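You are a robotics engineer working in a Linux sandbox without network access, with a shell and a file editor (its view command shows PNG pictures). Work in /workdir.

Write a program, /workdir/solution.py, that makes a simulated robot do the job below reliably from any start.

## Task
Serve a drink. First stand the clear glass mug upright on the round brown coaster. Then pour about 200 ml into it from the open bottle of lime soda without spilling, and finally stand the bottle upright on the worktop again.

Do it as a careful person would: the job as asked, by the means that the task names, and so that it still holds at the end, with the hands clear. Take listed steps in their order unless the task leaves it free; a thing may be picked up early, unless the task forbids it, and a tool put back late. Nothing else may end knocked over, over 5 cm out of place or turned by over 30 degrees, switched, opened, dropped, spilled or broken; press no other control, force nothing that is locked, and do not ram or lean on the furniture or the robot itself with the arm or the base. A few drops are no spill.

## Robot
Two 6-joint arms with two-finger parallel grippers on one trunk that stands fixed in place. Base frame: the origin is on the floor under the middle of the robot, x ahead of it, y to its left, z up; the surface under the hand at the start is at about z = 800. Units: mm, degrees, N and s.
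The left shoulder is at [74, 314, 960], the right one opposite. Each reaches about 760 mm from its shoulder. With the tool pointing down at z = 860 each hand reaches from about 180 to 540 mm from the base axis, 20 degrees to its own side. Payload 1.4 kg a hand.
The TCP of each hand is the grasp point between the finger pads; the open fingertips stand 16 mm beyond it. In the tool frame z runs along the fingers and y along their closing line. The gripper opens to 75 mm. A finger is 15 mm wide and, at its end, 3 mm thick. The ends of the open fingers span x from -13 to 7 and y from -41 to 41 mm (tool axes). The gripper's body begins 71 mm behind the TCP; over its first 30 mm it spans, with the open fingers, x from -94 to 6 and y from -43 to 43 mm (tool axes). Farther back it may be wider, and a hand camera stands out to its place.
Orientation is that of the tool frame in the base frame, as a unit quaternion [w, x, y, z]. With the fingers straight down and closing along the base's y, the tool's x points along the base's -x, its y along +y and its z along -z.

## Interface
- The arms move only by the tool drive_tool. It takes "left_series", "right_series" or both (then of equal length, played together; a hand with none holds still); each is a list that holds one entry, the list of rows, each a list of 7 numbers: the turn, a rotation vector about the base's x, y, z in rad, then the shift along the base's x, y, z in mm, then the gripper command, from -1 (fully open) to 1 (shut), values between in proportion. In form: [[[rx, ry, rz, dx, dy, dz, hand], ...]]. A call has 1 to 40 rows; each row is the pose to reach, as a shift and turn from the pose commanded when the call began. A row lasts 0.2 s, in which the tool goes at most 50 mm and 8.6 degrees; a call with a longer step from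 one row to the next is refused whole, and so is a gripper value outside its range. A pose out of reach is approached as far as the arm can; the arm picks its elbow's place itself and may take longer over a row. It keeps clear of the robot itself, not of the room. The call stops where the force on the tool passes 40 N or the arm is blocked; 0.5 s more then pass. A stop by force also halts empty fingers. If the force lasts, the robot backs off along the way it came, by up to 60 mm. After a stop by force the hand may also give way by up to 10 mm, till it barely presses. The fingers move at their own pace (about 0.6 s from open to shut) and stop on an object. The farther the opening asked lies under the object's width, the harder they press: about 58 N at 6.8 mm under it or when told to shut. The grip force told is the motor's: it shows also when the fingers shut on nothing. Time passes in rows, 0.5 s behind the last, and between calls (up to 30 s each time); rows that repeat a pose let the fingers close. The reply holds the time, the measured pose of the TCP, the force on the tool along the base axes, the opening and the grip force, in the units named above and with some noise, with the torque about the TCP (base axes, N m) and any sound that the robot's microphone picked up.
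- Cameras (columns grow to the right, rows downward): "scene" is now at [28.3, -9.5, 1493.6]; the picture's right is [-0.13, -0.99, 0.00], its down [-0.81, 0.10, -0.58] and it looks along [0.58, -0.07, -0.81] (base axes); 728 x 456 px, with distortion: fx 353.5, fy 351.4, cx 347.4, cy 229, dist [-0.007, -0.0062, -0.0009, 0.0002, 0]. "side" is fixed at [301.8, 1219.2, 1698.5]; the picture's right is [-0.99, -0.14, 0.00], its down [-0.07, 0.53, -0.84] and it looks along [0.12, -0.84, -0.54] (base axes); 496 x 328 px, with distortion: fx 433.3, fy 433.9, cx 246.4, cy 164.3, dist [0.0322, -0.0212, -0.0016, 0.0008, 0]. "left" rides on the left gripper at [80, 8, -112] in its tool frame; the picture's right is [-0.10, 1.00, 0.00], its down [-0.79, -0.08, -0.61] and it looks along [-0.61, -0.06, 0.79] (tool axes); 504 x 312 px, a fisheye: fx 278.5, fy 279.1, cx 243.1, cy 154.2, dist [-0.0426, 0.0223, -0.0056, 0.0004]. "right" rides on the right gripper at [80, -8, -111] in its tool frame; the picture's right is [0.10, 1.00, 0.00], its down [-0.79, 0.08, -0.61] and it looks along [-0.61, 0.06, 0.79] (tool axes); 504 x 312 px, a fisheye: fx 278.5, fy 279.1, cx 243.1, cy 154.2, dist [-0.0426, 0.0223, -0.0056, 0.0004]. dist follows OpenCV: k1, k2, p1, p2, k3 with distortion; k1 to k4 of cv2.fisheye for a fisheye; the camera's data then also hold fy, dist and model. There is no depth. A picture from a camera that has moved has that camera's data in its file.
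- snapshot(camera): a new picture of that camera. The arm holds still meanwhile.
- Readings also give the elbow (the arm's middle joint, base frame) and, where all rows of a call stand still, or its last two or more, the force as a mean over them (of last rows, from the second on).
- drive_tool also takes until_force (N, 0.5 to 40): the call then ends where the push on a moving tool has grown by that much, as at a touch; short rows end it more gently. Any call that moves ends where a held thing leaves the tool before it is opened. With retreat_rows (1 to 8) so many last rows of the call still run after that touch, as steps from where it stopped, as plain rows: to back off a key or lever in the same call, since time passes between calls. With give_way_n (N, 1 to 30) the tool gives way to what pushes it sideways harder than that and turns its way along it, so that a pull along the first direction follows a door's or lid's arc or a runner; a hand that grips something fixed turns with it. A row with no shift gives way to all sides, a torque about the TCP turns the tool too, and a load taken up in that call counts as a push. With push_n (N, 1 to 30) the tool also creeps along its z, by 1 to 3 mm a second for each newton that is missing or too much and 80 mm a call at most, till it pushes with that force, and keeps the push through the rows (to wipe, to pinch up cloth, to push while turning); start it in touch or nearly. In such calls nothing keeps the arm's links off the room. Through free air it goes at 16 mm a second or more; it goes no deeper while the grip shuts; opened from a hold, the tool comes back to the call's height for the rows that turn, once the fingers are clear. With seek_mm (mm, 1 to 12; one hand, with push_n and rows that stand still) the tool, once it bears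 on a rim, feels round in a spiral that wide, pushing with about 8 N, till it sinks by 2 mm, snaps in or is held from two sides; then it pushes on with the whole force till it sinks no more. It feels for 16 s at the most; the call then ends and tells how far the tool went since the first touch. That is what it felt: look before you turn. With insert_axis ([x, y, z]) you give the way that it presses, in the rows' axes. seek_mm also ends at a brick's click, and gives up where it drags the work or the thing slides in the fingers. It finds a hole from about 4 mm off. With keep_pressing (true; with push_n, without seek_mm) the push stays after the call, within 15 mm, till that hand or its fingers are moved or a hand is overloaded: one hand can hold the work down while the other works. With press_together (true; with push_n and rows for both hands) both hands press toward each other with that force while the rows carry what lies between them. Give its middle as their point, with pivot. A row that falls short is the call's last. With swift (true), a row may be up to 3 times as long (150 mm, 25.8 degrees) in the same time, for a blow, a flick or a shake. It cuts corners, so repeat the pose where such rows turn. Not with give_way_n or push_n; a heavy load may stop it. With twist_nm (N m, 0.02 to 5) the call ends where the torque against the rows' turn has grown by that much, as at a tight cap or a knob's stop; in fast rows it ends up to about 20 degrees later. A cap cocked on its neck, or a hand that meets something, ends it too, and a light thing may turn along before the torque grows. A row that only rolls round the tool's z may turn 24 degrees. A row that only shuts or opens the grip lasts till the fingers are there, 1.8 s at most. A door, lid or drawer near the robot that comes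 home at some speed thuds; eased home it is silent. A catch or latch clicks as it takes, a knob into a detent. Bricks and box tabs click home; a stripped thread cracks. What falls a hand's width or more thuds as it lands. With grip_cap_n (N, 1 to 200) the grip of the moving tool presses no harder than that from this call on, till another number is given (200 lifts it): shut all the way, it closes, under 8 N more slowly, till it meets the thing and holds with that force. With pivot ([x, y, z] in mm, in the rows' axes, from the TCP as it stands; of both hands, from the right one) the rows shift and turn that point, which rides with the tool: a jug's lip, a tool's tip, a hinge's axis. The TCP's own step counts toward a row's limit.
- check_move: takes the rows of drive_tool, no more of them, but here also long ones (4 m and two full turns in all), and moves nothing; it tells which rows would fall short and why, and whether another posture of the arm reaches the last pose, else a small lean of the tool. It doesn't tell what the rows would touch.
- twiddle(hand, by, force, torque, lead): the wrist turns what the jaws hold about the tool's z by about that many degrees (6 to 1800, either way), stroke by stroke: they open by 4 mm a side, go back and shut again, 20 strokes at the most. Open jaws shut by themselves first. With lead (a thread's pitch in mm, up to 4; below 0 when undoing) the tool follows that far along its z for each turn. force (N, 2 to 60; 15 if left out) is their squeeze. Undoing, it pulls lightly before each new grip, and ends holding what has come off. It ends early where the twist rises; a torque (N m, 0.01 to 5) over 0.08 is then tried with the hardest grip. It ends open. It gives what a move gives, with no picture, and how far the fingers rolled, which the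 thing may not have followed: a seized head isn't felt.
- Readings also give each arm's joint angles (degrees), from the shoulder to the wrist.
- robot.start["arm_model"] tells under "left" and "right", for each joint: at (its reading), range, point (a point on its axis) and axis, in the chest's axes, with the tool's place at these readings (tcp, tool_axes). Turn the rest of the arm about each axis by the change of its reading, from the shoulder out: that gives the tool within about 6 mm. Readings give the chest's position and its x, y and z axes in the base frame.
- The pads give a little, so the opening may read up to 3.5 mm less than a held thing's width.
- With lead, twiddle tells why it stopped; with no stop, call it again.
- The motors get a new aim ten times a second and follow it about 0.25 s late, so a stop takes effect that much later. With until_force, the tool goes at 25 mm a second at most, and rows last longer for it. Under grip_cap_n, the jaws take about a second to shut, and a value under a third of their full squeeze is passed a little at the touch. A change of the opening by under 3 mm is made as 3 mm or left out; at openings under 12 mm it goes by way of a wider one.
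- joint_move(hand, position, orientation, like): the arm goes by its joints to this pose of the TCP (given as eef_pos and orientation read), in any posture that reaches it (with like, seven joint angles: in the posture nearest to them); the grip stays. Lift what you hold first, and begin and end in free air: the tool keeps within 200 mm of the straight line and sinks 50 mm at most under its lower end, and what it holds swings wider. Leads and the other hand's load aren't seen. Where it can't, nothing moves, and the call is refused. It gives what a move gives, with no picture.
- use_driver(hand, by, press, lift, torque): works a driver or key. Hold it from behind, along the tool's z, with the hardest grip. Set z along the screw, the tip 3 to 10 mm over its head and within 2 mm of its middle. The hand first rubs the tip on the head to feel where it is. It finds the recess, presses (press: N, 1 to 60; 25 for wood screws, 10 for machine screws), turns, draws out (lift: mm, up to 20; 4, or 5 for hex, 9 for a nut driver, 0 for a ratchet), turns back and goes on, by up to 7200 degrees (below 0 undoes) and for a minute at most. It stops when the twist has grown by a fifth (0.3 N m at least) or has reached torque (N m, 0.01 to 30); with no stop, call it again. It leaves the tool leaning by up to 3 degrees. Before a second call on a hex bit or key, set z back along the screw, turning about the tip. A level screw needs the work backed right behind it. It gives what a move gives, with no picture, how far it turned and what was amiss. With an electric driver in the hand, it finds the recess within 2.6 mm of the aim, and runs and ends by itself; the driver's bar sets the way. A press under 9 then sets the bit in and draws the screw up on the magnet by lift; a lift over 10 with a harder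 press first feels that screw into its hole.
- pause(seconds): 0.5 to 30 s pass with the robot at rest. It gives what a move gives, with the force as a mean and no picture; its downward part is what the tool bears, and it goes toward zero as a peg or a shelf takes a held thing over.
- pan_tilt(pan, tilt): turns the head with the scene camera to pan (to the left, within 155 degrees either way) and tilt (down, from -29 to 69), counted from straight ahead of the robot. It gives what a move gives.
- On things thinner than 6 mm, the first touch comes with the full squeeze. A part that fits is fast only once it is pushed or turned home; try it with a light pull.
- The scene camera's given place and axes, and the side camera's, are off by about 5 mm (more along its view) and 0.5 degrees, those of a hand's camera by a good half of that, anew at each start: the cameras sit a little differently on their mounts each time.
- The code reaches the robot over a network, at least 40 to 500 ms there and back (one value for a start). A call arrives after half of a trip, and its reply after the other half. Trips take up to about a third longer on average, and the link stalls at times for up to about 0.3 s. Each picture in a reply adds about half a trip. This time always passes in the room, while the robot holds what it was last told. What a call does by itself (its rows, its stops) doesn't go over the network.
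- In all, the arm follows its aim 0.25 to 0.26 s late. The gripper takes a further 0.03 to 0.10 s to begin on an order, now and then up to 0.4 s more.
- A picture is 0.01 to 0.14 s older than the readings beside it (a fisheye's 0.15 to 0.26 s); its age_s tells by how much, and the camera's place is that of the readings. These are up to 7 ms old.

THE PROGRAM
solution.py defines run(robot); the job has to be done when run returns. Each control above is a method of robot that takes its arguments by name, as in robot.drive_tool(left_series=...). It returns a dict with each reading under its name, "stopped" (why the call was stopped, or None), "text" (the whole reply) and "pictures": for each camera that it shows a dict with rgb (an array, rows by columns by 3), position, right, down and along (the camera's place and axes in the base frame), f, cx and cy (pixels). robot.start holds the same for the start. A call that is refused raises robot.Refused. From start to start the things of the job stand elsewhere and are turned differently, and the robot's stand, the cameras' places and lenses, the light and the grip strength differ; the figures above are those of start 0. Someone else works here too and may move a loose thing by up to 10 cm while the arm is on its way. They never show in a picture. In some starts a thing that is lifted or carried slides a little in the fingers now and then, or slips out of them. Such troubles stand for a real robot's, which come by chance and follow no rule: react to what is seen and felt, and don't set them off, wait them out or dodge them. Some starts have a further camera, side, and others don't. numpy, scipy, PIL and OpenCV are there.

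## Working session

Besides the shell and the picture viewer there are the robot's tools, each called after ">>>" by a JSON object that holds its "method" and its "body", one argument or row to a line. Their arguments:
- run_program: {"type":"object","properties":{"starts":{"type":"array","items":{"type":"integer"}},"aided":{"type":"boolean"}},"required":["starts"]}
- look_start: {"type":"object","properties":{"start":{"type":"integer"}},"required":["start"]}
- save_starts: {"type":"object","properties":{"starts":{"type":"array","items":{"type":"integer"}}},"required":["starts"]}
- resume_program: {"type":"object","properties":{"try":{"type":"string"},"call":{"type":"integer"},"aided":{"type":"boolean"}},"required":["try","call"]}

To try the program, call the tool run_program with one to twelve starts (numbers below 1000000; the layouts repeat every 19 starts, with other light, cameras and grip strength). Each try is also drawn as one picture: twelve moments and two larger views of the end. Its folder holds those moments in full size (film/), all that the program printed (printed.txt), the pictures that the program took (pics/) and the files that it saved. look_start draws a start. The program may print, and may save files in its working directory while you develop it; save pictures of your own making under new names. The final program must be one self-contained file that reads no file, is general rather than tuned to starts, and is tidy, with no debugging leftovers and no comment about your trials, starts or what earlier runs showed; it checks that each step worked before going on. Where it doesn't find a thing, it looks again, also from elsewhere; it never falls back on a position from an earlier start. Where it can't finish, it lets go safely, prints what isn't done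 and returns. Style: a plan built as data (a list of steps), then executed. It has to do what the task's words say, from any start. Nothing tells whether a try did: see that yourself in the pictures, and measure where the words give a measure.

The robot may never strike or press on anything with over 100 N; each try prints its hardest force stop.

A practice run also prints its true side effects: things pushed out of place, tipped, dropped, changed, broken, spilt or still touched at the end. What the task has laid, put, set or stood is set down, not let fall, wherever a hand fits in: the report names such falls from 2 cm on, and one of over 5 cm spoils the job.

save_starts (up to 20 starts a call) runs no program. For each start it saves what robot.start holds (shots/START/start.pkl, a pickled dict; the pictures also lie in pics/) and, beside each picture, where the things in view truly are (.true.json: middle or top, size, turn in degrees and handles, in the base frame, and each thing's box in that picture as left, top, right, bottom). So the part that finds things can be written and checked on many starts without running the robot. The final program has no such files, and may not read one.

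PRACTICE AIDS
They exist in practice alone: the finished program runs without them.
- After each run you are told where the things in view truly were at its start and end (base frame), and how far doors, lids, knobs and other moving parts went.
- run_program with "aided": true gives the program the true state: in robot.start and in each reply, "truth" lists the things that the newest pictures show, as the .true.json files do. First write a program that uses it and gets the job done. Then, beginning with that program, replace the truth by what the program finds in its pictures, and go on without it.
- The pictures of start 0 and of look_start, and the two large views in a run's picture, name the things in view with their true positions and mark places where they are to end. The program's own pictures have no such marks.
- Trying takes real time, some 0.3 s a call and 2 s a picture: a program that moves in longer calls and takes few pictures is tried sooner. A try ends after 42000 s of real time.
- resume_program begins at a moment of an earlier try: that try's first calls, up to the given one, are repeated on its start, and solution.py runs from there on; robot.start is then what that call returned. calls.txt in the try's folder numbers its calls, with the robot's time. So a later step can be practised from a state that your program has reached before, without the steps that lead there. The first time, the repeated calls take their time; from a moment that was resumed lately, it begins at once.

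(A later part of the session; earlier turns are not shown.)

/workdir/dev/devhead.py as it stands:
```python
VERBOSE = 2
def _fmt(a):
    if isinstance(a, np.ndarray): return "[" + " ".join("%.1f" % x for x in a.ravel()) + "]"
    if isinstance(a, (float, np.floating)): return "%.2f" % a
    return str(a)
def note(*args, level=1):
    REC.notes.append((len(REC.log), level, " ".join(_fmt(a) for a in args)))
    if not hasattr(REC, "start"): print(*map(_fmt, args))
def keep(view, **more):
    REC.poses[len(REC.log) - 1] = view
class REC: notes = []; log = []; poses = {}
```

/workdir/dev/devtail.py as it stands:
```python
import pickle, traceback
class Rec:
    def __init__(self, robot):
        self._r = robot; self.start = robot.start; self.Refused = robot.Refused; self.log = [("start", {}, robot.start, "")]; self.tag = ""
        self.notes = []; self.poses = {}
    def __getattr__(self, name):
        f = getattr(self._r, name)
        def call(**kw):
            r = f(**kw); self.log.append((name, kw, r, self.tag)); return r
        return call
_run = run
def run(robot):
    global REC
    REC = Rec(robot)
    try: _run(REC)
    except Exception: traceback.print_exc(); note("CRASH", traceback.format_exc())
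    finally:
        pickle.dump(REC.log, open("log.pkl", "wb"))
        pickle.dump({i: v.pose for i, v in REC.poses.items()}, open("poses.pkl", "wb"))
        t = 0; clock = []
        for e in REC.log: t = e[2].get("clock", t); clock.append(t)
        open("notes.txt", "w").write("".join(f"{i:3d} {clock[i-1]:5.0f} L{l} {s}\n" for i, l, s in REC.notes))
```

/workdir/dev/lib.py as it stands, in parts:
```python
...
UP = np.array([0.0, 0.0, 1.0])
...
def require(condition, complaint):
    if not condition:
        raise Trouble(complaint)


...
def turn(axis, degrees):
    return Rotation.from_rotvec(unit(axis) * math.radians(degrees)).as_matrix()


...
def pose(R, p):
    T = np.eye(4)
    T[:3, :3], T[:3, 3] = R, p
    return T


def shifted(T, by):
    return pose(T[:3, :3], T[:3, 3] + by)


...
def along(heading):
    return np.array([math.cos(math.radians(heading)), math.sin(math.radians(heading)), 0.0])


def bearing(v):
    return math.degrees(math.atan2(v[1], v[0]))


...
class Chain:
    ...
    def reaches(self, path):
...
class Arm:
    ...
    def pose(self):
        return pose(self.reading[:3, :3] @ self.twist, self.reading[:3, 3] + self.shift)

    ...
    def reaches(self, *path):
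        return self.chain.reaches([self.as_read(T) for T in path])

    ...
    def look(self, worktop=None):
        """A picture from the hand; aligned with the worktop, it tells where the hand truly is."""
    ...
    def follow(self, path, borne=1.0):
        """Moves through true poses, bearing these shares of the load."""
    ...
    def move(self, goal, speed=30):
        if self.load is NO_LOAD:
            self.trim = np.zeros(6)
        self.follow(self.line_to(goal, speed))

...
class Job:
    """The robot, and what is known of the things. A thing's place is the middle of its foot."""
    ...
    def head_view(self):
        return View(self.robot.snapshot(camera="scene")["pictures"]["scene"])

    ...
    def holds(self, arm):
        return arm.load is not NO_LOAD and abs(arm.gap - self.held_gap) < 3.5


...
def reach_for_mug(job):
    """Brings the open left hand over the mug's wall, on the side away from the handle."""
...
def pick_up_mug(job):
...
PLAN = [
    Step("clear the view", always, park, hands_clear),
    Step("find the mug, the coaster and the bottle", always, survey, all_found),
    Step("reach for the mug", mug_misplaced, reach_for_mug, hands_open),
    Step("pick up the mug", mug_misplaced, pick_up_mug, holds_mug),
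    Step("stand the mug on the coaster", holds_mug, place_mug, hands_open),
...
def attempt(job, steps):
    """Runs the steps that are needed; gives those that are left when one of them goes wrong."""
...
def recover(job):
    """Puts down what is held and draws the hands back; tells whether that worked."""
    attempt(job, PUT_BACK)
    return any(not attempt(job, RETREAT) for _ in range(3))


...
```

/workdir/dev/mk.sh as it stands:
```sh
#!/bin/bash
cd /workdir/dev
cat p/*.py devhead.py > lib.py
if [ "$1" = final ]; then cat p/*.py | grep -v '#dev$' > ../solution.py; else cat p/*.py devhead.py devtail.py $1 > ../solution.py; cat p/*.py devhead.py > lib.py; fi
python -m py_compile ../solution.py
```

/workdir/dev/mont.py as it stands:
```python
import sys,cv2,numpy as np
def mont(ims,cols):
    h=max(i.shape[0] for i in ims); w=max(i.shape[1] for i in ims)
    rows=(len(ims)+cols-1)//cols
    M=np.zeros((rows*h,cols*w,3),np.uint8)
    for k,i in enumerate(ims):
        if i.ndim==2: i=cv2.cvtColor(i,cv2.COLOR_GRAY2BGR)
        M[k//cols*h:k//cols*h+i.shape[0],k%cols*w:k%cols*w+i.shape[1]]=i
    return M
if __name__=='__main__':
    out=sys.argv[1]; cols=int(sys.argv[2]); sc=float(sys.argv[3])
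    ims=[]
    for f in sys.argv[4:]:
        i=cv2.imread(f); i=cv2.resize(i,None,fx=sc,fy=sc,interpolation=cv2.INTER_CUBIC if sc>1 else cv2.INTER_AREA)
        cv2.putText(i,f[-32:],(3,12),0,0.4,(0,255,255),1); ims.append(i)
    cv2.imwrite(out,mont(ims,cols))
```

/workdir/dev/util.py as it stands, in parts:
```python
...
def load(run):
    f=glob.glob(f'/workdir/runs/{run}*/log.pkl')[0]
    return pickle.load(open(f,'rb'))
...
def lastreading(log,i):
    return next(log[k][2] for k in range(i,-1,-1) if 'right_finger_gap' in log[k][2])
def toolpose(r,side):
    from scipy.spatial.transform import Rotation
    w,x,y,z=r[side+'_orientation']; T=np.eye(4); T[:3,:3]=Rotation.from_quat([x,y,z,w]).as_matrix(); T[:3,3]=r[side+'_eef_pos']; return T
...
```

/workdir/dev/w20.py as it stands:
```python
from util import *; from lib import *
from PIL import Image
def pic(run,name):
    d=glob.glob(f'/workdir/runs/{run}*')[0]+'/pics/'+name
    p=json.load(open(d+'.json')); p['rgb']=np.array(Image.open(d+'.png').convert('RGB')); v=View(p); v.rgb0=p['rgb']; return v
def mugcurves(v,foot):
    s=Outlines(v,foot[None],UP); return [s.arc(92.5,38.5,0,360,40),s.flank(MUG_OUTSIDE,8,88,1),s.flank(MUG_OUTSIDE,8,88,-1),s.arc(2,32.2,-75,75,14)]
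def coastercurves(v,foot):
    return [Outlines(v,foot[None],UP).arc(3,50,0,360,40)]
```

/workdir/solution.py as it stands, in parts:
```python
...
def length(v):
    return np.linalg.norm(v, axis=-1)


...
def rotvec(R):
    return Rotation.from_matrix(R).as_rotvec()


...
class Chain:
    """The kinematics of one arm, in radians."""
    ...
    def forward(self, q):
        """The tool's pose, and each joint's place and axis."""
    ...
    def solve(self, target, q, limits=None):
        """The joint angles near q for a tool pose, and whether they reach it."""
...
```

View /workdir/dev/m2.png

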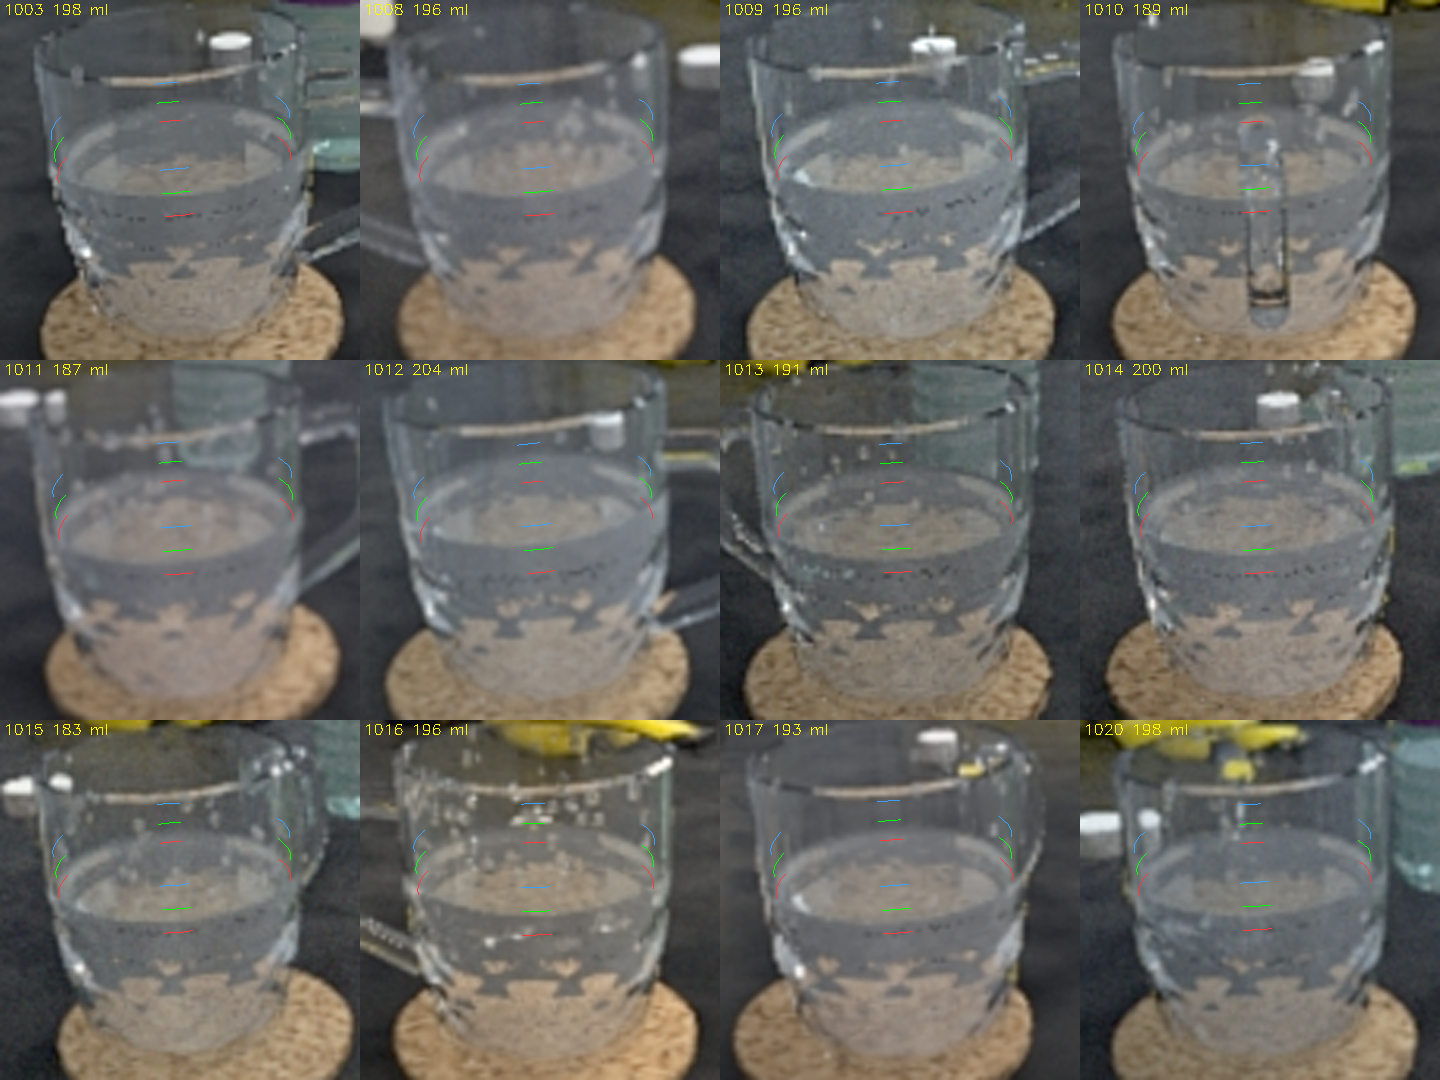

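```bash
cd /workdir/dev; cat > x4.py <<'E'
_job_run = _run
def _run(robot):
    job = Job(robot)
    for _ in range(8):
        if not attempt(job, PLAN): break
        recover(job)
    print("served by the reading: %.0f" % job.served)
    arm = job.left
    for _ in range(4):
        try:
            reach_for_mug(job); pick_up_mug(job)
            arm.move(shifted(arm.pose, 170 * UP + np.array([-40, 90, 0])), 12)
            require(job.holds(arm), "slipped")
            T = arm.pose; h = along(bearing(T[:3, 2]))
            paths = [[pose(turn(h, s * a) @ T[:3, :3], T[:3, 3]) for a in np.arange(2, top, 2.5)] for top in (135, 120, 108) for s in (1, -1)]
            path = next(p for p in paths if arm.reaches(*p[::3]))
            arm.follow(path); robot.pause(seconds=10); arm.look(); job.head_view()
            print("tilt", [t["tilt"] for t in robot.pause(seconds=3).get("truth", []) if t["name"] == "glass mug"])
            return
        except Trouble as e:
            print(e); recover(job)
E
./mk.sh x4.py
```

```text
(no output)
```

>>> {"method": "run_program", "body": {
  "starts": [1014,1012,1009],
  "aided": true
}}

```text
start 1014: the program ran to its end; ended at 203 s after 122 calls; force stops 0; side effects: glass mug is still touched; picture: runs/017_start1014/film.png
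truly, at the start (base frame, mm): glass mug middle [506.0, 344.0, 847.0], turned -48.0 degrees; coaster middle [468.0, 77.0, 803.0], turned 5.0 degrees; bottle of lime soda middle [535.0, -137.0, 907.0], turned -30.0 degrees; main worktop top [675.0, 0.0, 800.0], turned 0.0 degrees; top drawer middle [495.0, -280.0, 636.0], slid to 0.0 (shut 0.0, open 360.0); bottle cap middle [650.0, -170.0, 808.0], turned 0.0 degrees; grey and yellow cloth middle [757.0, -417.0, 825.0], its own corners [[746.0, -466.0, 804.0], [872.0, -407.0, 805.0], [827.0, -529.0, 805.0], [594.0, -424.0, 806.0]], 34% lying open; kitchen scale tare button middle [644.0, 435.0, 819.0], slid to -0.0 (shut 0.0, open 2.0)
truly, at the end (base frame, mm): glass mug middle [423.0, 144.0, 1055.0], turned -88.0 degrees; coaster middle [468.0, 77.0, 803.0], turned 5.0 degrees; bottle of lime soda middle [536.0, -138.0, 907.0], turned -26.0 degrees; main worktop top [675.0, 0.0, 800.0], turned 0.0 degrees
truly, parts that move: top drawer slides from 0 (shut) to 360 (open) mm: 0 at the start, 0 to 0 on the way, 0 at the end; kitchen scale tare button slides from 0 (shut) to 2 (open) mm: -0 at the start, -0 to -0 on the way, -0 at the end; kettle switch turns from 0 (shut) to 14 (open) degrees: 0 at the start, 0 to 0 on the way, 0 at the end; electric kettle lid turns from 0 (shut) to 82 (open) degrees: -0 at the start, -0 to -0 on the way, -0 at the end
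served by the reading: 204
Traceback (most recent call last):
  File "solution.py", line 1413, in run
    try: _run(REC)
         ~~~~^^^^^
  File "solution.py", line 1436, in _run
    path = next(p for p in paths if arm.reaches(*p[::3]))
StopIteration

start 1012: the program ran to its end; ended at 198 s after 123 calls; force stops 0; side effects: glass mug is still touched; picture: runs/017_start1012/film.png
truly, at the start (base frame, mm): glass mug middle [509.0, 224.0, 847.0], turned -156.0 degrees; coaster middle [561.0, 75.0, 803.0], turned 157.0 degrees; bottle of lime soda middle [541.0, -146.0, 907.0], turned 54.0 degrees; main worktop top [675.0, 0.0, 800.0], turned 0.0 degrees; top drawer middle [495.0, -280.0, 636.0], slid to 0.0 (shut 0.0, open 360.0); kitchen scale tare button middle [644.0, 435.0, 819.0], slid to -0.0 (shut 0.0, open 2.0); bottle cap middle [650.0, -170.0, 808.0], turned 0.0 degrees; grey and yellow cloth middle [757.0, -417.0, 825.0], its own corners [[746.0, -466.0, 804.0], [872.0, -407.0, 805.0], [827.0, -529.0, 805.0], [594.0, -424.0, 806.0]], 34% lying open; kitchen scale middle [730.0, 490.0, 809.0], turned -90.0 degrees
truly, at the end (base frame, mm): glass mug middle [496.0, 165.0, 1058.0], turned -173.0 degrees; coaster middle [561.0, 75.0, 803.0], turned 157.0 degrees; bottle of lime soda middle [539.0, -148.0, 907.0], turned 60.0 degrees; main worktop top [675.0, 0.0, 800.0], turned 0.0 degrees; kitchen scale tare button middle [644.0, 435.0, 819.0], slid to -0.0 (shut 0.0, open 2.0); teaspoon middle [850.0, 280.0, 807.0], turned 84.0 degrees; bottle cap middle [650.0, -170.0, 808.0], turned 0.0 degrees
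truly, parts that move: top drawer slides from 0 (shut) to 360 (open) mm: 0 at the start, 0 to 0 on the way, 0 at the end; kitchen scale tare button slides from 0 (shut) to 2 (open) mm: -0 at the start, -0 to -0 on the way, -0 at the end; kettle switch turns from 0 (shut) to 14 (open) degrees: 0 at the start, 0 to 0 on the way, 0 at the end; electric kettle lid turns from 0 (shut) to 82 (open) degrees: -0 at the start, -0 to -0 on the way, -0 at the end; dial turns from 0 (shut) to 355 (open) degrees: 0 at the start, 0 to 0 on the way, 0 at the end
served by the reading: 196
Traceback (most recent call last):
  File "solution.py", line 1413, in run
    try: _run(REC)
         ~~~~^^^^^
  File "solution.py", line 1436, in _run
    path = next(p for p in paths if arm.reaches(*p[::3]))
StopIteration

start 1009: the program ran to its end; ended at 238 s after 129 calls; force stops 0; side effects: glass mug is still touched; picture: runs/017_start1009/film.png
truly, at the start (base frame, mm): glass mug middle [542.0, 336.0, 847.0], turned -94.0 degrees; coaster middle [498.0, 78.0, 803.0], turned 142.0 degrees; bottle of lime soda middle [395.0, -120.0, 907.0], turned 39.0 degrees; main worktop top [675.0, 0.0, 800.0], turned 0.0 degrees; top drawer middle [495.0, -280.0, 636.0], slid to 0.0 (shut 0.0, open 360.0); bottle cap middle [650.0, -170.0, 808.0], turned 0.0 degrees; grey and yellow cloth middle [757.0, -417.0, 825.0], its own corners [[746.0, -466.0, 804.0], [872.0, -407.0, 805.0], [827.0, -529.0, 805.0], [594.0, -424.0, 806.0]], 34% lying open; kitchen scale tare button middle [644.0, 435.0, 819.0], slid to -0.0 (shut 0.0, open 2.0)
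truly, at the end (base frame, mm): glass mug middle [444.0, 151.0, 1054.0], turned -132.0 degrees; coaster middle [498.0, 78.0, 803.0], turned 142.0 degrees; bottle of lime soda middle [395.0, -116.0, 907.0], turned 36.0 degrees; main worktop top [675.0, 0.0, 800.0], turned 0.0 degrees; kitchen scale tare button middle [644.0, 435.0, 819.0], slid to -0.0 (shut 0.0, open 2.0); bottle cap middle [650.0, -170.0, 808.0], turned 0.0 degrees
truly, parts that move: top drawer slides from 0 (shut) to 360 (open) mm: 0 at the start, 0 to 0 on the way, 0 at the end; kitchen scale tare button slides from 0 (shut) to 2 (open) mm: -0 at the start, -0 to -0 on the way, -0 at the end; kettle switch turns from 0 (shut) to 14 (open) degrees: 0 at the start, 0 to 0 on the way, 0 at the end; electric kettle lid turns from 0 (shut) to 82 (open) degrees: -0 at the start, -0 to -0 on the way, -0 at the end; dial turns from 0 (shut) to 355 (open) degrees: 0 at the start, 0 to 0 on the way, 0 at the end
served by the reading: 200
Traceback (most recent call last):
  File "solution.py", line 1413, in run
    try: _run(REC)
         ~~~~^^^^^
  File "solution.py", line 1436, in _run
    path = next(p for p in paths if arm.reaches(*p[::3]))
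StopIteration
```

```bash
cd /workdir/dev; cat > w25.py <<'E'
from util import *; from lib import *
import itertools
out={}
for s in (1014,1012,1009):
    log=load(f'017_start{s}'); ch=Chain(log[0][2],'left'); T0=toolpose(lastreading(log,len(log)-1),'left'); q0=ch.solve(T0,ch.home)[0]
    up=T0[:3,:3].T@UP; lim=ch.limits+ch.MARGINS; bestv=None
    for d in itertools.product(*[np.radians(np.arange(-150,151,10))]*3):
        q=q0+np.r_[0,0,0,d]
        if (q<lim[:,0]).any() or (q>lim[:,1]).any(): continue
        T=ch.forward(q)[0]; tilt=np.degrees(np.arccos((T[:3,:3]@up)[2]))
        if tilt>125 and T[2,3]>960 and T[0,3]>350 and abs(T[2,1])>0.6:
            c=length(np.array(d))
            if bestv is None or c<bestv[0]: bestv=(c,np.array(d),tilt,T[:3,3])
    print(s,len(log)-1,np.degrees(q0),np.degrees(bestv[1]),bestv[2],bestv[3])
    P=[ch.forward(q0+np.r_[0,0,0,bestv[1]*k/80])[0] for k in range(1,81)]
    calls=[]; O=T0
    for part in (P[:40],P[40:]):
        calls.append([[*np.round(rotvec(T[:3,:3]@O[:3,:3].T),4).tolist(),*np.round(T[:3,3]-O[:3,3],2).tolist(),1.0] for T in part]); O=part[-1]
    open(f'empty{s}.py','w').write('CALLS=%r\n'%calls+'''
def run(robot):
    for rows in CALLS:
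        r=robot.drive_tool(left_series=[rows]); print(r['stopped'])
    robot.pause(seconds=12)
    r=robot.snapshot(camera="scene"); print([t['tilt'] for t in r.get('truth',[]) if t['name']=='glass mug'])
''')
E
python w25.py; cp empty1014.py ../solution.py; tail -n 2 ../runs/017_start1014/calls.txt
```

```text
1014 122 [26.31  0.95 84.02 53.94 89.52 -3.21] [-100.  -20.  -70.] 125.48861151276384 [ 434.37   94.17 1487.23]
1012 123 [ 10.05  30.48  45.33  68.19  81.56 -13.02] [-110.  -10.  -50.] 127.37970650196452 [ 578.78  192.29 1496.79]
1009 129 [ 10.76  13.95  69.34  60.47  79.06 -15.39] [-100.  -20.  -60.] 126.60501616184611 [ 535.24  159.93 1468.98]
121 196.8 s drive_tool
122 202.6 s drive_tool
```

>>> {"method": "resume_program", "body": {
  "try": "017_start1014",
  "call": 122,
  "aided": true
}}

```text
start 1014: the program ran to its end; ended at 233 s after 4 calls; force stops 0; side effects: glass mug tipped; spilled 207 ml or g; glass mug is still touched; something was spilt; picture: runs/018_start1014/film.png
truly, at the start (base frame, mm): glass mug middle [506.0, 344.0, 847.0], turned -48.0 degrees; coaster middle [468.0, 77.0, 803.0], turned 5.0 degrees; bottle of lime soda middle [535.0, -137.0, 907.0], turned -30.0 degrees; main worktop top [675.0, 0.0, 800.0], turned 0.0 degrees; top drawer middle [495.0, -280.0, 636.0], slid to 0.0 (shut 0.0, open 360.0); bottle cap middle [650.0, -170.0, 808.0], turned 0.0 degrees; grey and yellow cloth middle [757.0, -417.0, 825.0], its own corners [[746.0, -466.0, 804.0], [872.0, -407.0, 805.0], [827.0, -529.0, 805.0], [594.0, -424.0, 806.0]], 34% lying open; kitchen scale tare button middle [644.0, 435.0, 819.0], slid to -0.0 (shut 0.0, open 2.0)
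truly, at the end (base frame, mm): glass mug middle [479.0, 74.0, 1532.0], turned -83.0 degrees; coaster middle [465.0, 76.0, 803.0], turned 5.0 degrees; bottle of lime soda middle [536.0, -138.0, 907.0], turned -26.0 degrees; main worktop top [675.0, 0.0, 800.0], turned 0.0 degrees
truly, parts that move: top drawer slides from 0 (shut) to 360 (open) mm: 0 at the start, 0 to 0 on the way, 0 at the end; kitchen scale tare button slides from 0 (shut) to 2 (open) mm: -0 at the start, -0 to -0 on the way, -0 at the end; kettle switch turns from 0 (shut) to 14 (open) degrees: 0 at the start, 0 to 0 on the way, 0 at the end; electric kettle lid turns from 0 (shut) to 82 (open) degrees: -0 at the start, -0 to -0 on the way, -0 at the end
None
None
[126]
```

```bash
cd /workdir/dev; cp empty1009.py ../solution.py
```

```text
(no output)
```

>>> {"method": "resume_program", "body": {
  "try": "017_start1009",
  "call": 129,
  "aided": true
}}

```text
start 1009: the program ran to its end; ended at 269 s after 4 calls; force stops 0; side effects: glass mug tipped; spilled 202 ml or g; glass mug is still touched; something was spilt; picture: runs/019_start1009/film.png
truly, at the start (base frame, mm): glass mug middle [542.0, 336.0, 847.0], turned -94.0 degrees; coaster middle [498.0, 78.0, 803.0], turned 142.0 degrees; bottle of lime soda middle [395.0, -120.0, 907.0], turned 39.0 degrees; main worktop top [675.0, 0.0, 800.0], turned 0.0 degrees; top drawer middle [495.0, -280.0, 636.0], slid to 0.0 (shut 0.0, open 360.0); bottle cap middle [650.0, -170.0, 808.0], turned 0.0 degrees; grey and yellow cloth middle [757.0, -417.0, 825.0], its own corners [[746.0, -466.0, 804.0], [872.0, -407.0, 805.0], [827.0, -529.0, 805.0], [594.0, -424.0, 806.0]], 34% lying open; kitchen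 scale tare button middle [644.0, 435.0, 819.0], slid to -0.0 (shut 0.0, open 2.0)
truly, at the end (base frame, mm): glass mug middle [602.0, 120.0, 1459.0], turned -14.0 degrees; coaster middle [498.0, 78.0, 803.0], turned 142.0 degrees; bottle of lime soda middle [395.0, -116.0, 907.0], turned 36.0 degrees; main worktop top [675.0, 0.0, 800.0], turned 0.0 degrees; bottle cap middle [650.0, -170.0, 808.0], turned 0.0 degrees
truly, parts that move: top drawer slides from 0 (shut) to 360 (open) mm: 0 at the start, 0 to 0 on the way, 0 at the end; kitchen scale tare button slides from 0 (shut) to 2 (open) mm: -0 at the start, -0 to -0 on the way, -0 at the end; kettle switch turns from 0 (shut) to 14 (open) degrees: 0 at the start, 0 to 0 on the way, 0 at the end; electric kettle lid turns from 0 (shut) to 82 (open) degrees: -0 at the start, -0 to -0 on the way, -0 at the end; dial turns from 0 (shut) to 355 (open) degrees: 0 at the start, 0 to 0 on the way, 0 at the end
None
None
[125]
```

```bash
cd /workdir/dev; cp final_b.py ../solution.py; md5sum ../solution.py
```

```text
7470aae25112887f162f950a9116f01d  ../solution.py
```

>>> {"method": "run_program", "body": {
  "starts": [1007,1018,1019,1021,1023,1024,1025,77215,483920,902341]
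}}

```text
start 1007: the program ran to its end; ended at 170 s after 111 calls; force stops 0; side effects: none; picture: runs/020_start1007/film.png
truly, at the start (base frame, mm): glass mug middle [596.0, 353.0, 847.0], turned 87.0 degrees; coaster middle [460.0, 65.0, 803.0], turned -48.0 degrees; bottle of lime soda middle [453.0, -174.0, 907.0], turned -36.0 degrees; main worktop top [725.0, 0.0, 800.0], turned 0.0 degrees; top drawer middle [545.0, -280.0, 636.0], slid to 0.0 (shut 0.0, open 360.0); bottle cap middle [700.0, -170.0, 808.0], turned 0.0 degrees; grey and yellow cloth middle [807.0, -417.0, 825.0], its own corners [[796.0, -466.0, 804.0], [922.0, -407.0, 805.0], [877.0, -529.0, 805.0], [644.0, -424.0, 806.0]], 34% lying open; kitchen scale tare button middle [694.0, 435.0, 819.0], slid to -0.0 (shut 0.0, open 2.0)
truly, at the end (base frame, mm): glass mug middle [466.0, 85.0, 853.0], turned 49.0 degrees; coaster middle [460.0, 65.0, 803.0], turned -48.0 degrees; bottle of lime soda middle [452.0, -172.0, 907.0], turned -28.0 degrees; main worktop top [725.0, 0.0, 800.0], turned 0.0 degrees
truly, parts that move: top drawer slides from 0 (shut) to 360 (open) mm: 0 at the start, 0 to 0 on the way, 0 at the end; kitchen scale tare button slides from 0 (shut) to 2 (open) mm: -0 at the start, -0 to -0 on the way, -0 at the end; kettle switch turns from 0 (shut) to 14 (open) degrees: 0 at the start, 0 to 0 on the way, 0 at the end; electric kettle lid turns from 0 (shut) to 82 (open) degrees: -0 at the start, -0 to -0 on the way, -0 at the end
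Done: the mug stands on the coaster with about 214 ml in it.

start 1018: the program ran to its end; ended at 272 s after 163 calls; force stops 0; side effects: none; picture: runs/020_start1018/film.png
truly, at the start (base frame, mm): glass mug middle [429.0, 281.0, 847.0], turned 103.0 degrees; coaster middle [619.0, 92.0, 803.0], turned -176.0 degrees; bottle of lime soda middle [429.0, -162.0, 907.0], turned 44.0 degrees; main worktop top [675.0, -50.0, 800.0], turned 0.0 degrees; top drawer middle [495.0, -330.0, 636.0], slid to 0.0 (shut 0.0, open 360.0); bottle cap middle [650.0, -220.0, 808.0], turned 0.0 degrees; grey and yellow cloth middle [757.0, -467.0, 825.0], its own corners [[746.0, -516.0, 804.0], [872.0, -457.0, 805.0], [827.0, -579.0, 805.0], [594.0, -474.0, 806.0]], 34% lying open; kitchen scale tare button middle [644.0, 385.0, 819.0], slid to -0.0 (shut 0.0, open 2.0); right burner cap middle [595.0, 855.0, 841.0], turned 0.0 degrees; right pan support middle [595.0, 855.0, 835.0], turned 0.0 degrees; kettle switch middle [798.0, -114.0, 838.0], turned to 0.0 degrees (shut 0.0, open 14.0)
truly, at the end (base frame, mm): glass mug middle [643.0, 102.0, 853.0], turned 59.0 degrees; coaster middle [619.0, 92.0, 803.0], turned -176.0 degrees; bottle of lime soda middle [428.0, -162.0, 907.0], turned 36.0 degrees; main worktop top [675.0, -50.0, 800.0], turned 0.0 degrees; kitchen scale tare button middle [644.0, 385.0, 819.0], slid to -0.0 (shut 0.0, open 2.0); bottle cap middle [650.0, -220.0, 808.0], turned 0.0 degrees
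truly, parts that move: top drawer slides from 0 (shut) to 360 (open) mm: 0 at the start, 0 to 0 on the way, 0 at the end; kitchen scale tare button slides from 0 (shut) to 2 (open) mm: -0 at the start, -0 to -0 on the way, -0 at the end; kettle switch turns from 0 (shut) to 14 (open) degrees: 0 at the start, 0 to 0 on the way, 0 at the end; electric kettle lid turns from 0 (shut) to 82 (open) degrees: -0 at the start, -0 to -0 on the way, -0 at the end; dial turns from 0 (shut) to 355 (open) degrees: 0 at the start, 0 to 0 on the way, 0 at the end
Trouble in the step 'aim the bottle': the bottle cannot be seen
Done: the mug stands on the coaster with about 189 ml in it.

start 1019: the program ran to its end; ended at 254 s after 150 calls; force stops 0; side effects: none; picture: runs/020_start1019/film.png
truly, at the start (base frame, mm): glass mug middle [587.0, 87.0, 847.0], turned -42.0 degrees; coaster middle [357.0, -25.0, 803.0], turned 10.0 degrees; bottle of lime soda middle [494.0, -68.0, 907.0], turned -14.0 degrees; main worktop top [625.0, -50.0, 800.0], turned 0.0 degrees; kitchen scale tare button middle [594.0, 385.0, 819.0], slid to -0.0 (shut 0.0, open 2.0); bottle cap middle [600.0, -220.0, 808.0], turned 0.0 degrees; top drawer middle [445.0, -330.0, 636.0], slid to 0.0 (shut 0.0, open 360.0); kitchen scale middle [680.0, 440.0, 809.0], turned -90.0 degrees; grey and yellow cloth middle [707.0, -467.0, 825.0], its own corners [[696.0, -516.0, 804.0], [822.0, -457.0, 805.0], [777.0, -579.0, 805.0], [544.0, -474.0, 806.0]], 34% lying open; kettle switch middle [748.0, -114.0, 838.0], turned to 0.0 degrees (shut 0.0, open 14.0); teaspoon middle [800.0, 230.0, 807.0], turned 84.0 degrees
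truly, at the end (base frame, mm): glass mug middle [364.0, -38.0, 853.0], turned -79.0 degrees; coaster middle [357.0, -25.0, 803.0], turned 10.0 degrees; bottle of lime soda middle [497.0, -71.0, 907.0], turned -17.0 degrees; main worktop top [625.0, -50.0, 800.0], turned 0.0 degrees; bottle cap middle [600.0, -220.0, 808.0], turned 0.0 degrees; kitchen scale tare button middle [594.0, 385.0, 819.0], slid to -0.0 (shut 0.0, open 2.0); top drawer middle [445.0, -330.0, 636.0], slid to 0.0 (shut 0.0, open 360.0)
truly, parts that move: kitchen scale tare button slides from 0 (shut) to 2 (open) mm: -0 at the start, -0 to -0 on the way, -0 at the end; top drawer slides from 0 (shut) to 360 (open) mm: 0 at the start, 0 to 0 on the way, 0 at the end; kettle switch turns from 0 (shut) to 14 (open) degrees: 0 at the start, 0 to 0 on the way, 0 at the end; electric kettle lid turns from 0 (shut) to 82 (open) degrees: -0 at the start, -0 to -0 on the way, -0 at the end; dial turns from 0 (shut) to 355 (open) degrees: 0 at the start, 0 to 0 on the way, 0 at the end
Trouble in the step 'pick up the bottle': the bottle slid down in the fingers
Done: the mug stands on the coaster with about 206 ml in it.

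start 1021: the program ran to its end; ended at 185 s after 118 calls; force stops 0; side effects: none; picture: runs/020_start1021/film.png
truly, at the start (base frame, mm): glass mug middle [404.0, 155.0, 847.0], turned 86.0 degrees; coaster middle [545.0, 44.0, 803.0], turned 72.0 degrees; bottle of lime soda middle [450.0, -256.0, 907.0], turned -143.0 degrees; main worktop top [675.0, -50.0, 800.0], turned 0.0 degrees; kitchen scale tare button middle [644.0, 385.0, 819.0], slid to -0.0 (shut 0.0, open 2.0); top drawer middle [495.0, -330.0, 636.0], slid to 0.0 (shut 0.0, open 360.0); bottle cap middle [650.0, -220.0, 808.0], turned 0.0 degrees; kitchen scale middle [730.0, 440.0, 809.0], turned -90.0 degrees
truly, at the end (base frame, mm): glass mug middle [543.0, 59.0, 853.0], turned 91.0 degrees; coaster middle [545.0, 44.0, 803.0], turned 72.0 degrees; bottle of lime soda middle [450.0, -253.0, 907.0], turned -143.0 degrees; main worktop top [675.0, -50.0, 800.0], turned 0.0 degrees; bottle cap middle [650.0, -220.0, 808.0], turned 0.0 degrees; kitchen scale tare button middle [644.0, 385.0, 819.0], slid to -0.0 (shut 0.0, open 2.0)
truly, parts that move: kitchen scale tare button slides from 0 (shut) to 2 (open) mm: -0 at the start, -0 to -0 on the way, -0 at the end; top drawer slides from 0 (shut) to 360 (open) mm: 0 at the start, 0 to 0 on the way, 0 at the end; kettle switch turns from 0 (shut) to 14 (open) degrees: 0 at the start, 0 to 0 on the way, 0 at the end; electric kettle lid turns from 0 (shut) to 82 (open) degrees: -0 at the start, -0 to -0 on the way, -0 at the end; dial turns from 0 (shut) to 355 (open) degrees: 0 at the start, 0 to 0 on the way, 0 at the end
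Done: the mug stands on the coaster with about 206 ml in it.

start 1023: the program ran to its end; ended at 157 s after 109 calls; force stops 0; side effects: none; picture: runs/020_start1023/film.png
truly, at the start (base frame, mm): glass mug middle [566.0, 150.0, 847.0], turned 71.0 degrees; coaster middle [479.0, -8.0, 803.0], turned -108.0 degrees; bottle of lime soda middle [445.0, -215.0, 907.0], turned 108.0 degrees; main worktop top [675.0, -50.0, 800.0], turned 0.0 degrees; kitchen scale tare button middle [644.0, 385.0, 819.0], slid to -0.0 (shut 0.0, open 2.0); top drawer middle [495.0, -330.0, 636.0], slid to 0.0 (shut 0.0, open 360.0); bottle cap middle [650.0, -220.0, 808.0], turned 0.0 degrees; kitchen scale middle [730.0, 440.0, 809.0], turned -90.0 degrees
truly, at the end (base frame, mm): glass mug middle [492.0, -2.0, 853.0], turned 31.0 degrees; coaster middle [479.0, -8.0, 803.0], turned -108.0 degrees; bottle of lime soda middle [444.0, -212.0, 907.0], turned 108.0 degrees; main worktop top [675.0, -50.0, 800.0], turned 0.0 degrees; bottle cap middle [650.0, -220.0, 808.0], turned 0.0 degrees; kitchen scale tare button middle [644.0, 385.0, 819.0], slid to -0.0 (shut 0.0, open 2.0)
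truly, parts that move: kitchen scale tare button slides from 0 (shut) to 2 (open) mm: -0 at the start, -0 to -0 on the way, -0 at the end; top drawer slides from 0 (shut) to 360 (open) mm: 0 at the start, 0 to 0 on the way, 0 at the end; kettle switch turns from 0 (shut) to 14 (open) degrees: 0 at the start, 0 to 0 on the way, 0 at the end; electric kettle lid turns from 0 (shut) to 82 (open) degrees: -0 at the start, -0 to -0 on the way, -0 at the end; dial turns from 0 (shut) to 355 (open) degrees: 0 at the start, 0 to 0 on the way, 0 at the end
Done: the mug stands on the coaster with about 191 ml in it.

start 1024: the program ran to its end; ended at 192 s after 120 calls; force stops 0; side effects: none; picture: runs/020_start1024/film.png
truly, at the start (base frame, mm): glass mug middle [486.0, 200.0, 847.0], turned -128.0 degrees; coaster middle [503.0, -18.0, 803.0], turned -133.0 degrees; bottle of lime soda middle [523.0, -173.0, 907.0], turned -24.0 degrees; main worktop top [625.0, 0.0, 800.0], turned 0.0 degrees; kitchen scale tare button middle [594.0, 435.0, 819.0], slid to -0.0 (shut 0.0, open 2.0); bottle cap middle [600.0, -170.0, 808.0], turned 0.0 degrees; top drawer middle [445.0, -280.0, 636.0], slid to 0.0 (shut 0.0, open 360.0); grey and yellow cloth middle [707.0, -417.0, 825.0], its own corners [[696.0, -466.0, 804.0], [822.0, -407.0, 805.0], [777.0, -529.0, 805.0], [544.0, -424.0, 806.0]], 34% lying open; kitchen scale middle [680.0, 490.0, 809.0], turned -90.0 degrees; teaspoon middle [800.0, 280.0, 807.0], turned 84.0 degrees; kettle switch middle [748.0, -64.0, 838.0], turned to 0.0 degrees (shut 0.0, open 14.0)
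truly, at the end (base frame, mm): glass mug middle [485.0, -24.0, 853.0], turned -155.0 degrees; coaster middle [503.0, -18.0, 803.0], turned -133.0 degrees; bottle of lime soda middle [520.0, -174.0, 907.0], turned -25.0 degrees; main worktop top [625.0, 0.0, 800.0], turned 0.0 degrees; kitchen scale tare button middle [594.0, 435.0, 819.0], slid to -0.0 (shut 0.0, open 2.0); bottle cap middle [600.0, -170.0, 808.0], turned 0.0 degrees; grey and yellow cloth middle [707.0, -417.0, 825.0], its own corners [[696.0, -466.0, 804.0], [822.0, -407.0, 805.0], [777.0, -529.0, 805.0], [544.0, -424.0, 806.0]], 34% lying open
truly, parts that move: kitchen scale tare button slides from 0 (shut) to 2 (open) mm: -0 at the start, -0 to -0 on the way, -0 at the end; top drawer slides from 0 (shut) to 360 (open) mm: 0 at the start, 0 to 0 on the way, 0 at the end; kettle switch turns from 0 (shut) to 14 (open) degrees: 0 at the start, 0 to 0 on the way, 0 at the end; electric kettle lid turns from 0 (shut) to 82 (open) degrees: -0 at the start, -0 to -0 on the way, -0 at the end; dial turns from 0 (shut) to 355 (open) degrees: 0 at the start, 0 to 0 on the way, 0 at the end
Done: the mug stands on the coaster with about 200 ml in it.

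start 1025: the program ran to its end; ended at 177 s after 115 calls; force stops 0; side effects: none; picture: runs/020_start1025/film.png
truly, at the start (base frame, mm): glass mug middle [617.0, 160.0, 847.0], turned -102.0 degrees; coaster middle [530.0, -45.0, 803.0], turned 66.0 degrees; bottle of lime soda middle [565.0, -176.0, 907.0], turned 119.0 degrees; main worktop top [675.0, -100.0, 800.0], turned 0.0 degrees; kitchen scale tare button middle [644.0, 335.0, 819.0], slid to -0.0 (shut 0.0, open 2.0); bottle cap middle [650.0, -270.0, 808.0], turned 0.0 degrees; top drawer middle [495.0, -380.0, 636.0], slid to 0.0 (shut 0.0, open 360.0); kitchen scale middle [730.0, 390.0, 809.0], turned -90.0 degrees; grey and yellow cloth middle [757.0, -517.0, 825.0], its own corners [[746.0, -566.0, 804.0], [872.0, -507.0, 805.0], [827.0, -629.0, 805.0], [594.0, -524.0, 806.0]], 34% lying open; kettle switch middle [798.0, -164.0, 838.0], turned to 0.0 degrees (shut 0.0, open 14.0)
truly, at the end (base frame, mm): glass mug middle [517.0, -63.0, 853.0], turned -132.0 degrees; coaster middle [530.0, -45.0, 803.0], turned 66.0 degrees; bottle of lime soda middle [570.0, -195.0, 907.0], turned 83.0 degrees; main worktop top [675.0, -100.0, 800.0], turned 0.0 degrees; bottle cap middle [650.0, -270.0, 808.0], turned 0.0 degrees
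truly, parts that move: kitchen scale tare button slides from 0 (shut) to 2 (open) mm: -0 at the start, -0 to -0 on the way, -0 at the end; top drawer slides from 0 (shut) to 360 (open) mm: 0 at the start, 0 to 0 on the way, 0 at the end; kettle switch turns from 0 (shut) to 14 (open) degrees: 0 at the start, 0 to 0 on the way, 0 at the end; dial turns from 0 (shut) to 355 (open) degrees: 0 at the start, 0 to 0 on the way, 0 at the end; electric kettle lid turns from 0 (shut) to 82 (open) degrees: -0 at the start, -0 to -0 on the way, -0 at the end
Done: the mug stands on the coaster with about 189 ml in it.

start 77215: the program ran to its end; ended at 231 s after 152 calls; force stops 0; side effects: none; picture: runs/020_start77215/film.png
truly, at the start (base frame, mm): glass mug middle [617.0, 160.0, 847.0], turned -102.0 degrees; coaster middle [530.0, -45.0, 803.0], turned 66.0 degrees; bottle of lime soda middle [565.0, -176.0, 907.0], turned 119.0 degrees; main worktop top [675.0, -100.0, 800.0], turned 0.0 degrees; kitchen scale tare button middle [644.0, 335.0, 819.0], slid to -0.0 (shut 0.0, open 2.0); bottle cap middle [650.0, -270.0, 808.0], turned 0.0 degrees; top drawer middle [495.0, -380.0, 636.0], slid to 0.0 (shut 0.0, open 360.0); kitchen scale middle [730.0, 390.0, 809.0], turned -90.0 degrees; grey and yellow cloth middle [757.0, -517.0, 825.0], its own corners [[746.0, -566.0, 804.0], [872.0, -507.0, 805.0], [827.0, -629.0, 805.0], [594.0, -524.0, 806.0]], 34% lying open; kettle switch middle [798.0, -164.0, 838.0], turned to 0.0 degrees (shut 0.0, open 14.0)
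truly, at the end (base frame, mm): glass mug middle [537.0, -61.0, 853.0], turned -88.0 degrees; coaster middle [530.0, -45.0, 803.0], turned 66.0 degrees; bottle of lime soda middle [577.0, -194.0, 907.0], turned 70.0 degrees; main worktop top [675.0, -100.0, 800.0], turned 0.0 degrees; bottle cap middle [650.0, -270.0, 808.0], turned 0.0 degrees; kitchen scale tare button middle [644.0, 335.0, 819.0], slid to -0.0 (shut 0.0, open 2.0)
truly, parts that move: kitchen scale tare button slides from 0 (shut) to 2 (open) mm: -0 at the start, -0 to -0 on the way, -0 at the end; top drawer slides from 0 (shut) to 360 (open) mm: 0 at the start, 0 to 0 on the way, 0 at the end; kettle switch turns from 0 (shut) to 14 (open) degrees: 0 at the start, 0 to 0 on the way, 0 at the end; dial turns from 0 (shut) to 355 (open) degrees: 0 at the start, 0 to 0 on the way, 0 at the end; electric kettle lid turns from 0 (shut) to 82 (open) degrees: -0 at the start, -0 to -0 on the way, -0 at the end
Trouble in the step 'look at the mug on the coaster': the check after it failed
Done: the mug stands on the coaster with about 202 ml in it.

start 483920: the program ran to its end; ended at 208 s after 142 calls; force stops 0; side effects: none; picture: runs/020_start483920/film.png
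truly, at the start (base frame, mm): glass mug middle [513.0, 64.0, 847.0], turned 12.0 degrees; coaster middle [584.0, -102.0, 803.0], turned 36.0 degrees; bottle of lime soda middle [462.0, -286.0, 907.0], turned -138.0 degrees; main worktop top [675.0, -100.0, 800.0], turned 0.0 degrees; top drawer middle [495.0, -380.0, 636.0], slid to 0.0 (shut 0.0, open 360.0); kitchen scale middle [730.0, 390.0, 809.0], turned -90.0 degrees; bottle cap middle [650.0, -270.0, 808.0], turned 0.0 degrees
truly, at the end (base frame, mm): glass mug middle [600.0, -99.0, 853.0], turned 10.0 degrees; coaster middle [584.0, -102.0, 803.0], turned 36.0 degrees; bottle of lime soda middle [470.0, -284.0, 907.0], turned -132.0 degrees; main worktop top [675.0, -100.0, 800.0], turned 0.0 degrees; bottle cap middle [650.0, -270.0, 808.0], turned 0.0 degrees; kitchen scale tare button middle [644.0, 335.0, 819.0], slid to -0.0 (shut 0.0, open 2.0)
truly, parts that move: top drawer slides from 0 (shut) to 360 (open) mm: 0 at the start, 0 to 0 on the way, 0 at the end; kitchen scale tare button slides from 0 (shut) to 2 (open) mm: -0 at the start, -0 to -0 on the way, -0 at the end; kettle switch turns from 0 (shut) to 14 (open) degrees: 0 at the start, 0 to 0 on the way, 0 at the end; electric kettle lid turns from 0 (shut) to 82 (open) degrees: -0 at the start, -0 to -0 on the way, -0 at the end
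Trouble in the step 'pick up the mug': the check after it failed
Done: the mug stands on the coaster with about 196 ml in it.

start 902341: the program ran to its end; ended at 185 s after 114 calls; force stops 0; side effects: none; picture: runs/020_start902341/film.png
truly, at the start (base frame, mm): glass mug middle [587.0, 87.0, 847.0], turned -42.0 degrees; coaster middle [357.0, -25.0, 803.0], turned 10.0 degrees; bottle of lime soda middle [494.0, -68.0, 907.0], turned -14.0 degrees; main worktop top [625.0, -50.0, 800.0], turned 0.0 degrees; kitchen scale tare button middle [594.0, 385.0, 819.0], slid to -0.0 (shut 0.0, open 2.0); bottle cap middle [600.0, -220.0, 808.0], turned 0.0 degrees; top drawer middle [445.0, -330.0, 636.0], slid to 0.0 (shut 0.0, open 360.0); kitchen scale middle [680.0, 440.0, 809.0], turned -90.0 degrees; grey and yellow cloth middle [707.0, -467.0, 825.0], its own corners [[696.0, -516.0, 804.0], [822.0, -457.0, 805.0], [777.0, -579.0, 805.0], [544.0, -474.0, 806.0]], 34% lying open; kettle switch middle [748.0, -114.0, 838.0], turned to 0.0 degrees (shut 0.0, open 14.0); teaspoon middle [800.0, 230.0, 807.0], turned 84.0 degrees
truly, at the end (base frame, mm): glass mug middle [366.0, -47.0, 853.0], turned -80.0 degrees; coaster middle [357.0, -25.0, 803.0], turned 10.0 degrees; bottle of lime soda middle [494.0, -66.0, 907.0], turned -17.0 degrees; main worktop top [625.0, -50.0, 800.0], turned 0.0 degrees; bottle cap middle [600.0, -220.0, 808.0], turned 0.0 degrees; kitchen scale tare button middle [594.0, 385.0, 819.0], slid to -0.0 (shut 0.0, open 2.0); top drawer middle [445.0, -330.0, 636.0], slid to 0.0 (shut 0.0, open 360.0)
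truly, parts that move: kitchen scale tare button slides from 0 (shut) to 2 (open) mm: -0 at the start, -0 to -0 on the way, -0 at the end; top drawer slides from 0 (shut) to 360 (open) mm: 0 at the start, 0 to 0 on the way, 0 at the end; kettle switch turns from 0 (shut) to 14 (open) degrees: 0 at the start, 0 to 0 on the way, 0 at the end; electric kettle lid turns from 0 (shut) to 82 (open) degrees: -0 at the start, -0 to -0 on the way, -0 at the end; dial turns from 0 (shut) to 355 (open) degrees: 0 at the start, 0 to 0 on the way, 0 at the end
Done: the mug stands on the coaster with about 206 ml in it.
```

```bash
cd /workdir/dev; md5sum ../solution.py final_b.py; python w24.py 020 && python - <<'E'
import cv2
im=cv2.imread('/workdir/dev/m2.png'); cv2.imwrite('/workdir/dev/m2.png',cv2.resize(im,None,fx=0.8,fy=0.8,interpolation=cv2.INTER_AREA))
E
for s in 1018 1025 77215 483920; do echo $s; ls ../runs/020_start$s/pics | grep png | sed 's/.png//; s/_left/L/; s/_right/R/; s/_scene/S/' | tr '\n' ' '; echo; done
```

```text
7470aae25112887f162f950a9116f01d  ../solution.py
7470aae25112887f162f950a9116f01d  final_b.py
1018
000L 000R 000S 000_side 007S 012L 014L 017L 025L 026S 038L 039S 043R 045R 048R 051R 058R 062R 065R 070R 071L 072S 073R 077R 082R 086R 091R 098S 102L 103S 106R 109R 111R 113R 122R 126R 128R 132R 134L 135S 140L 141S 144L 146L 148L 151L 153L 155L 157L 159L 161L 165L 167L 168R 172R 176R 180R 184R 185L 186S 
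1025
000L 000R 000S 000_side 007S 012L 014L 017L 027L 028S 041L 042S 046R 048R 051R 053R 060R 064R 067R 070R 072L 073S 079L 080S 082L 085L 087L 089L 091L 094L 096L 098L 100L 103L 105L 109L 111L 114L 116L 117R 121R 122R 125R 130R 131L 132S 
77215
000L 000R 000S 000_side 007S 012L 014L 017L 028L 029S 040L 041S 046S 051L 053L 057L 067L 068S 079L 080S 084R 086R 089R 091R 093R 097R 105R 108R 111R 113R 117L 118S 123L 124S 127L 129L 132L 134L 136L 138L 140L 142L 145L 147L 149L 151L 155L 157L 158R 162R 163R 166R 171R 172L 173S 
483920
000L 000R 000S 000_side 007S 012L 014L 017L 033S 038L 040L 043L 053L 054S 067L 068S 070L 071S 074R 077R 079R 081R 088R 091R 093R 096R 099L 100S 105L 106S 110L 113L 115L 117L 119L 121L 124L 126L 128L 130L 132L 134L 138L 141L 142R 145R 150R 154R 158R 159L 160S 
```

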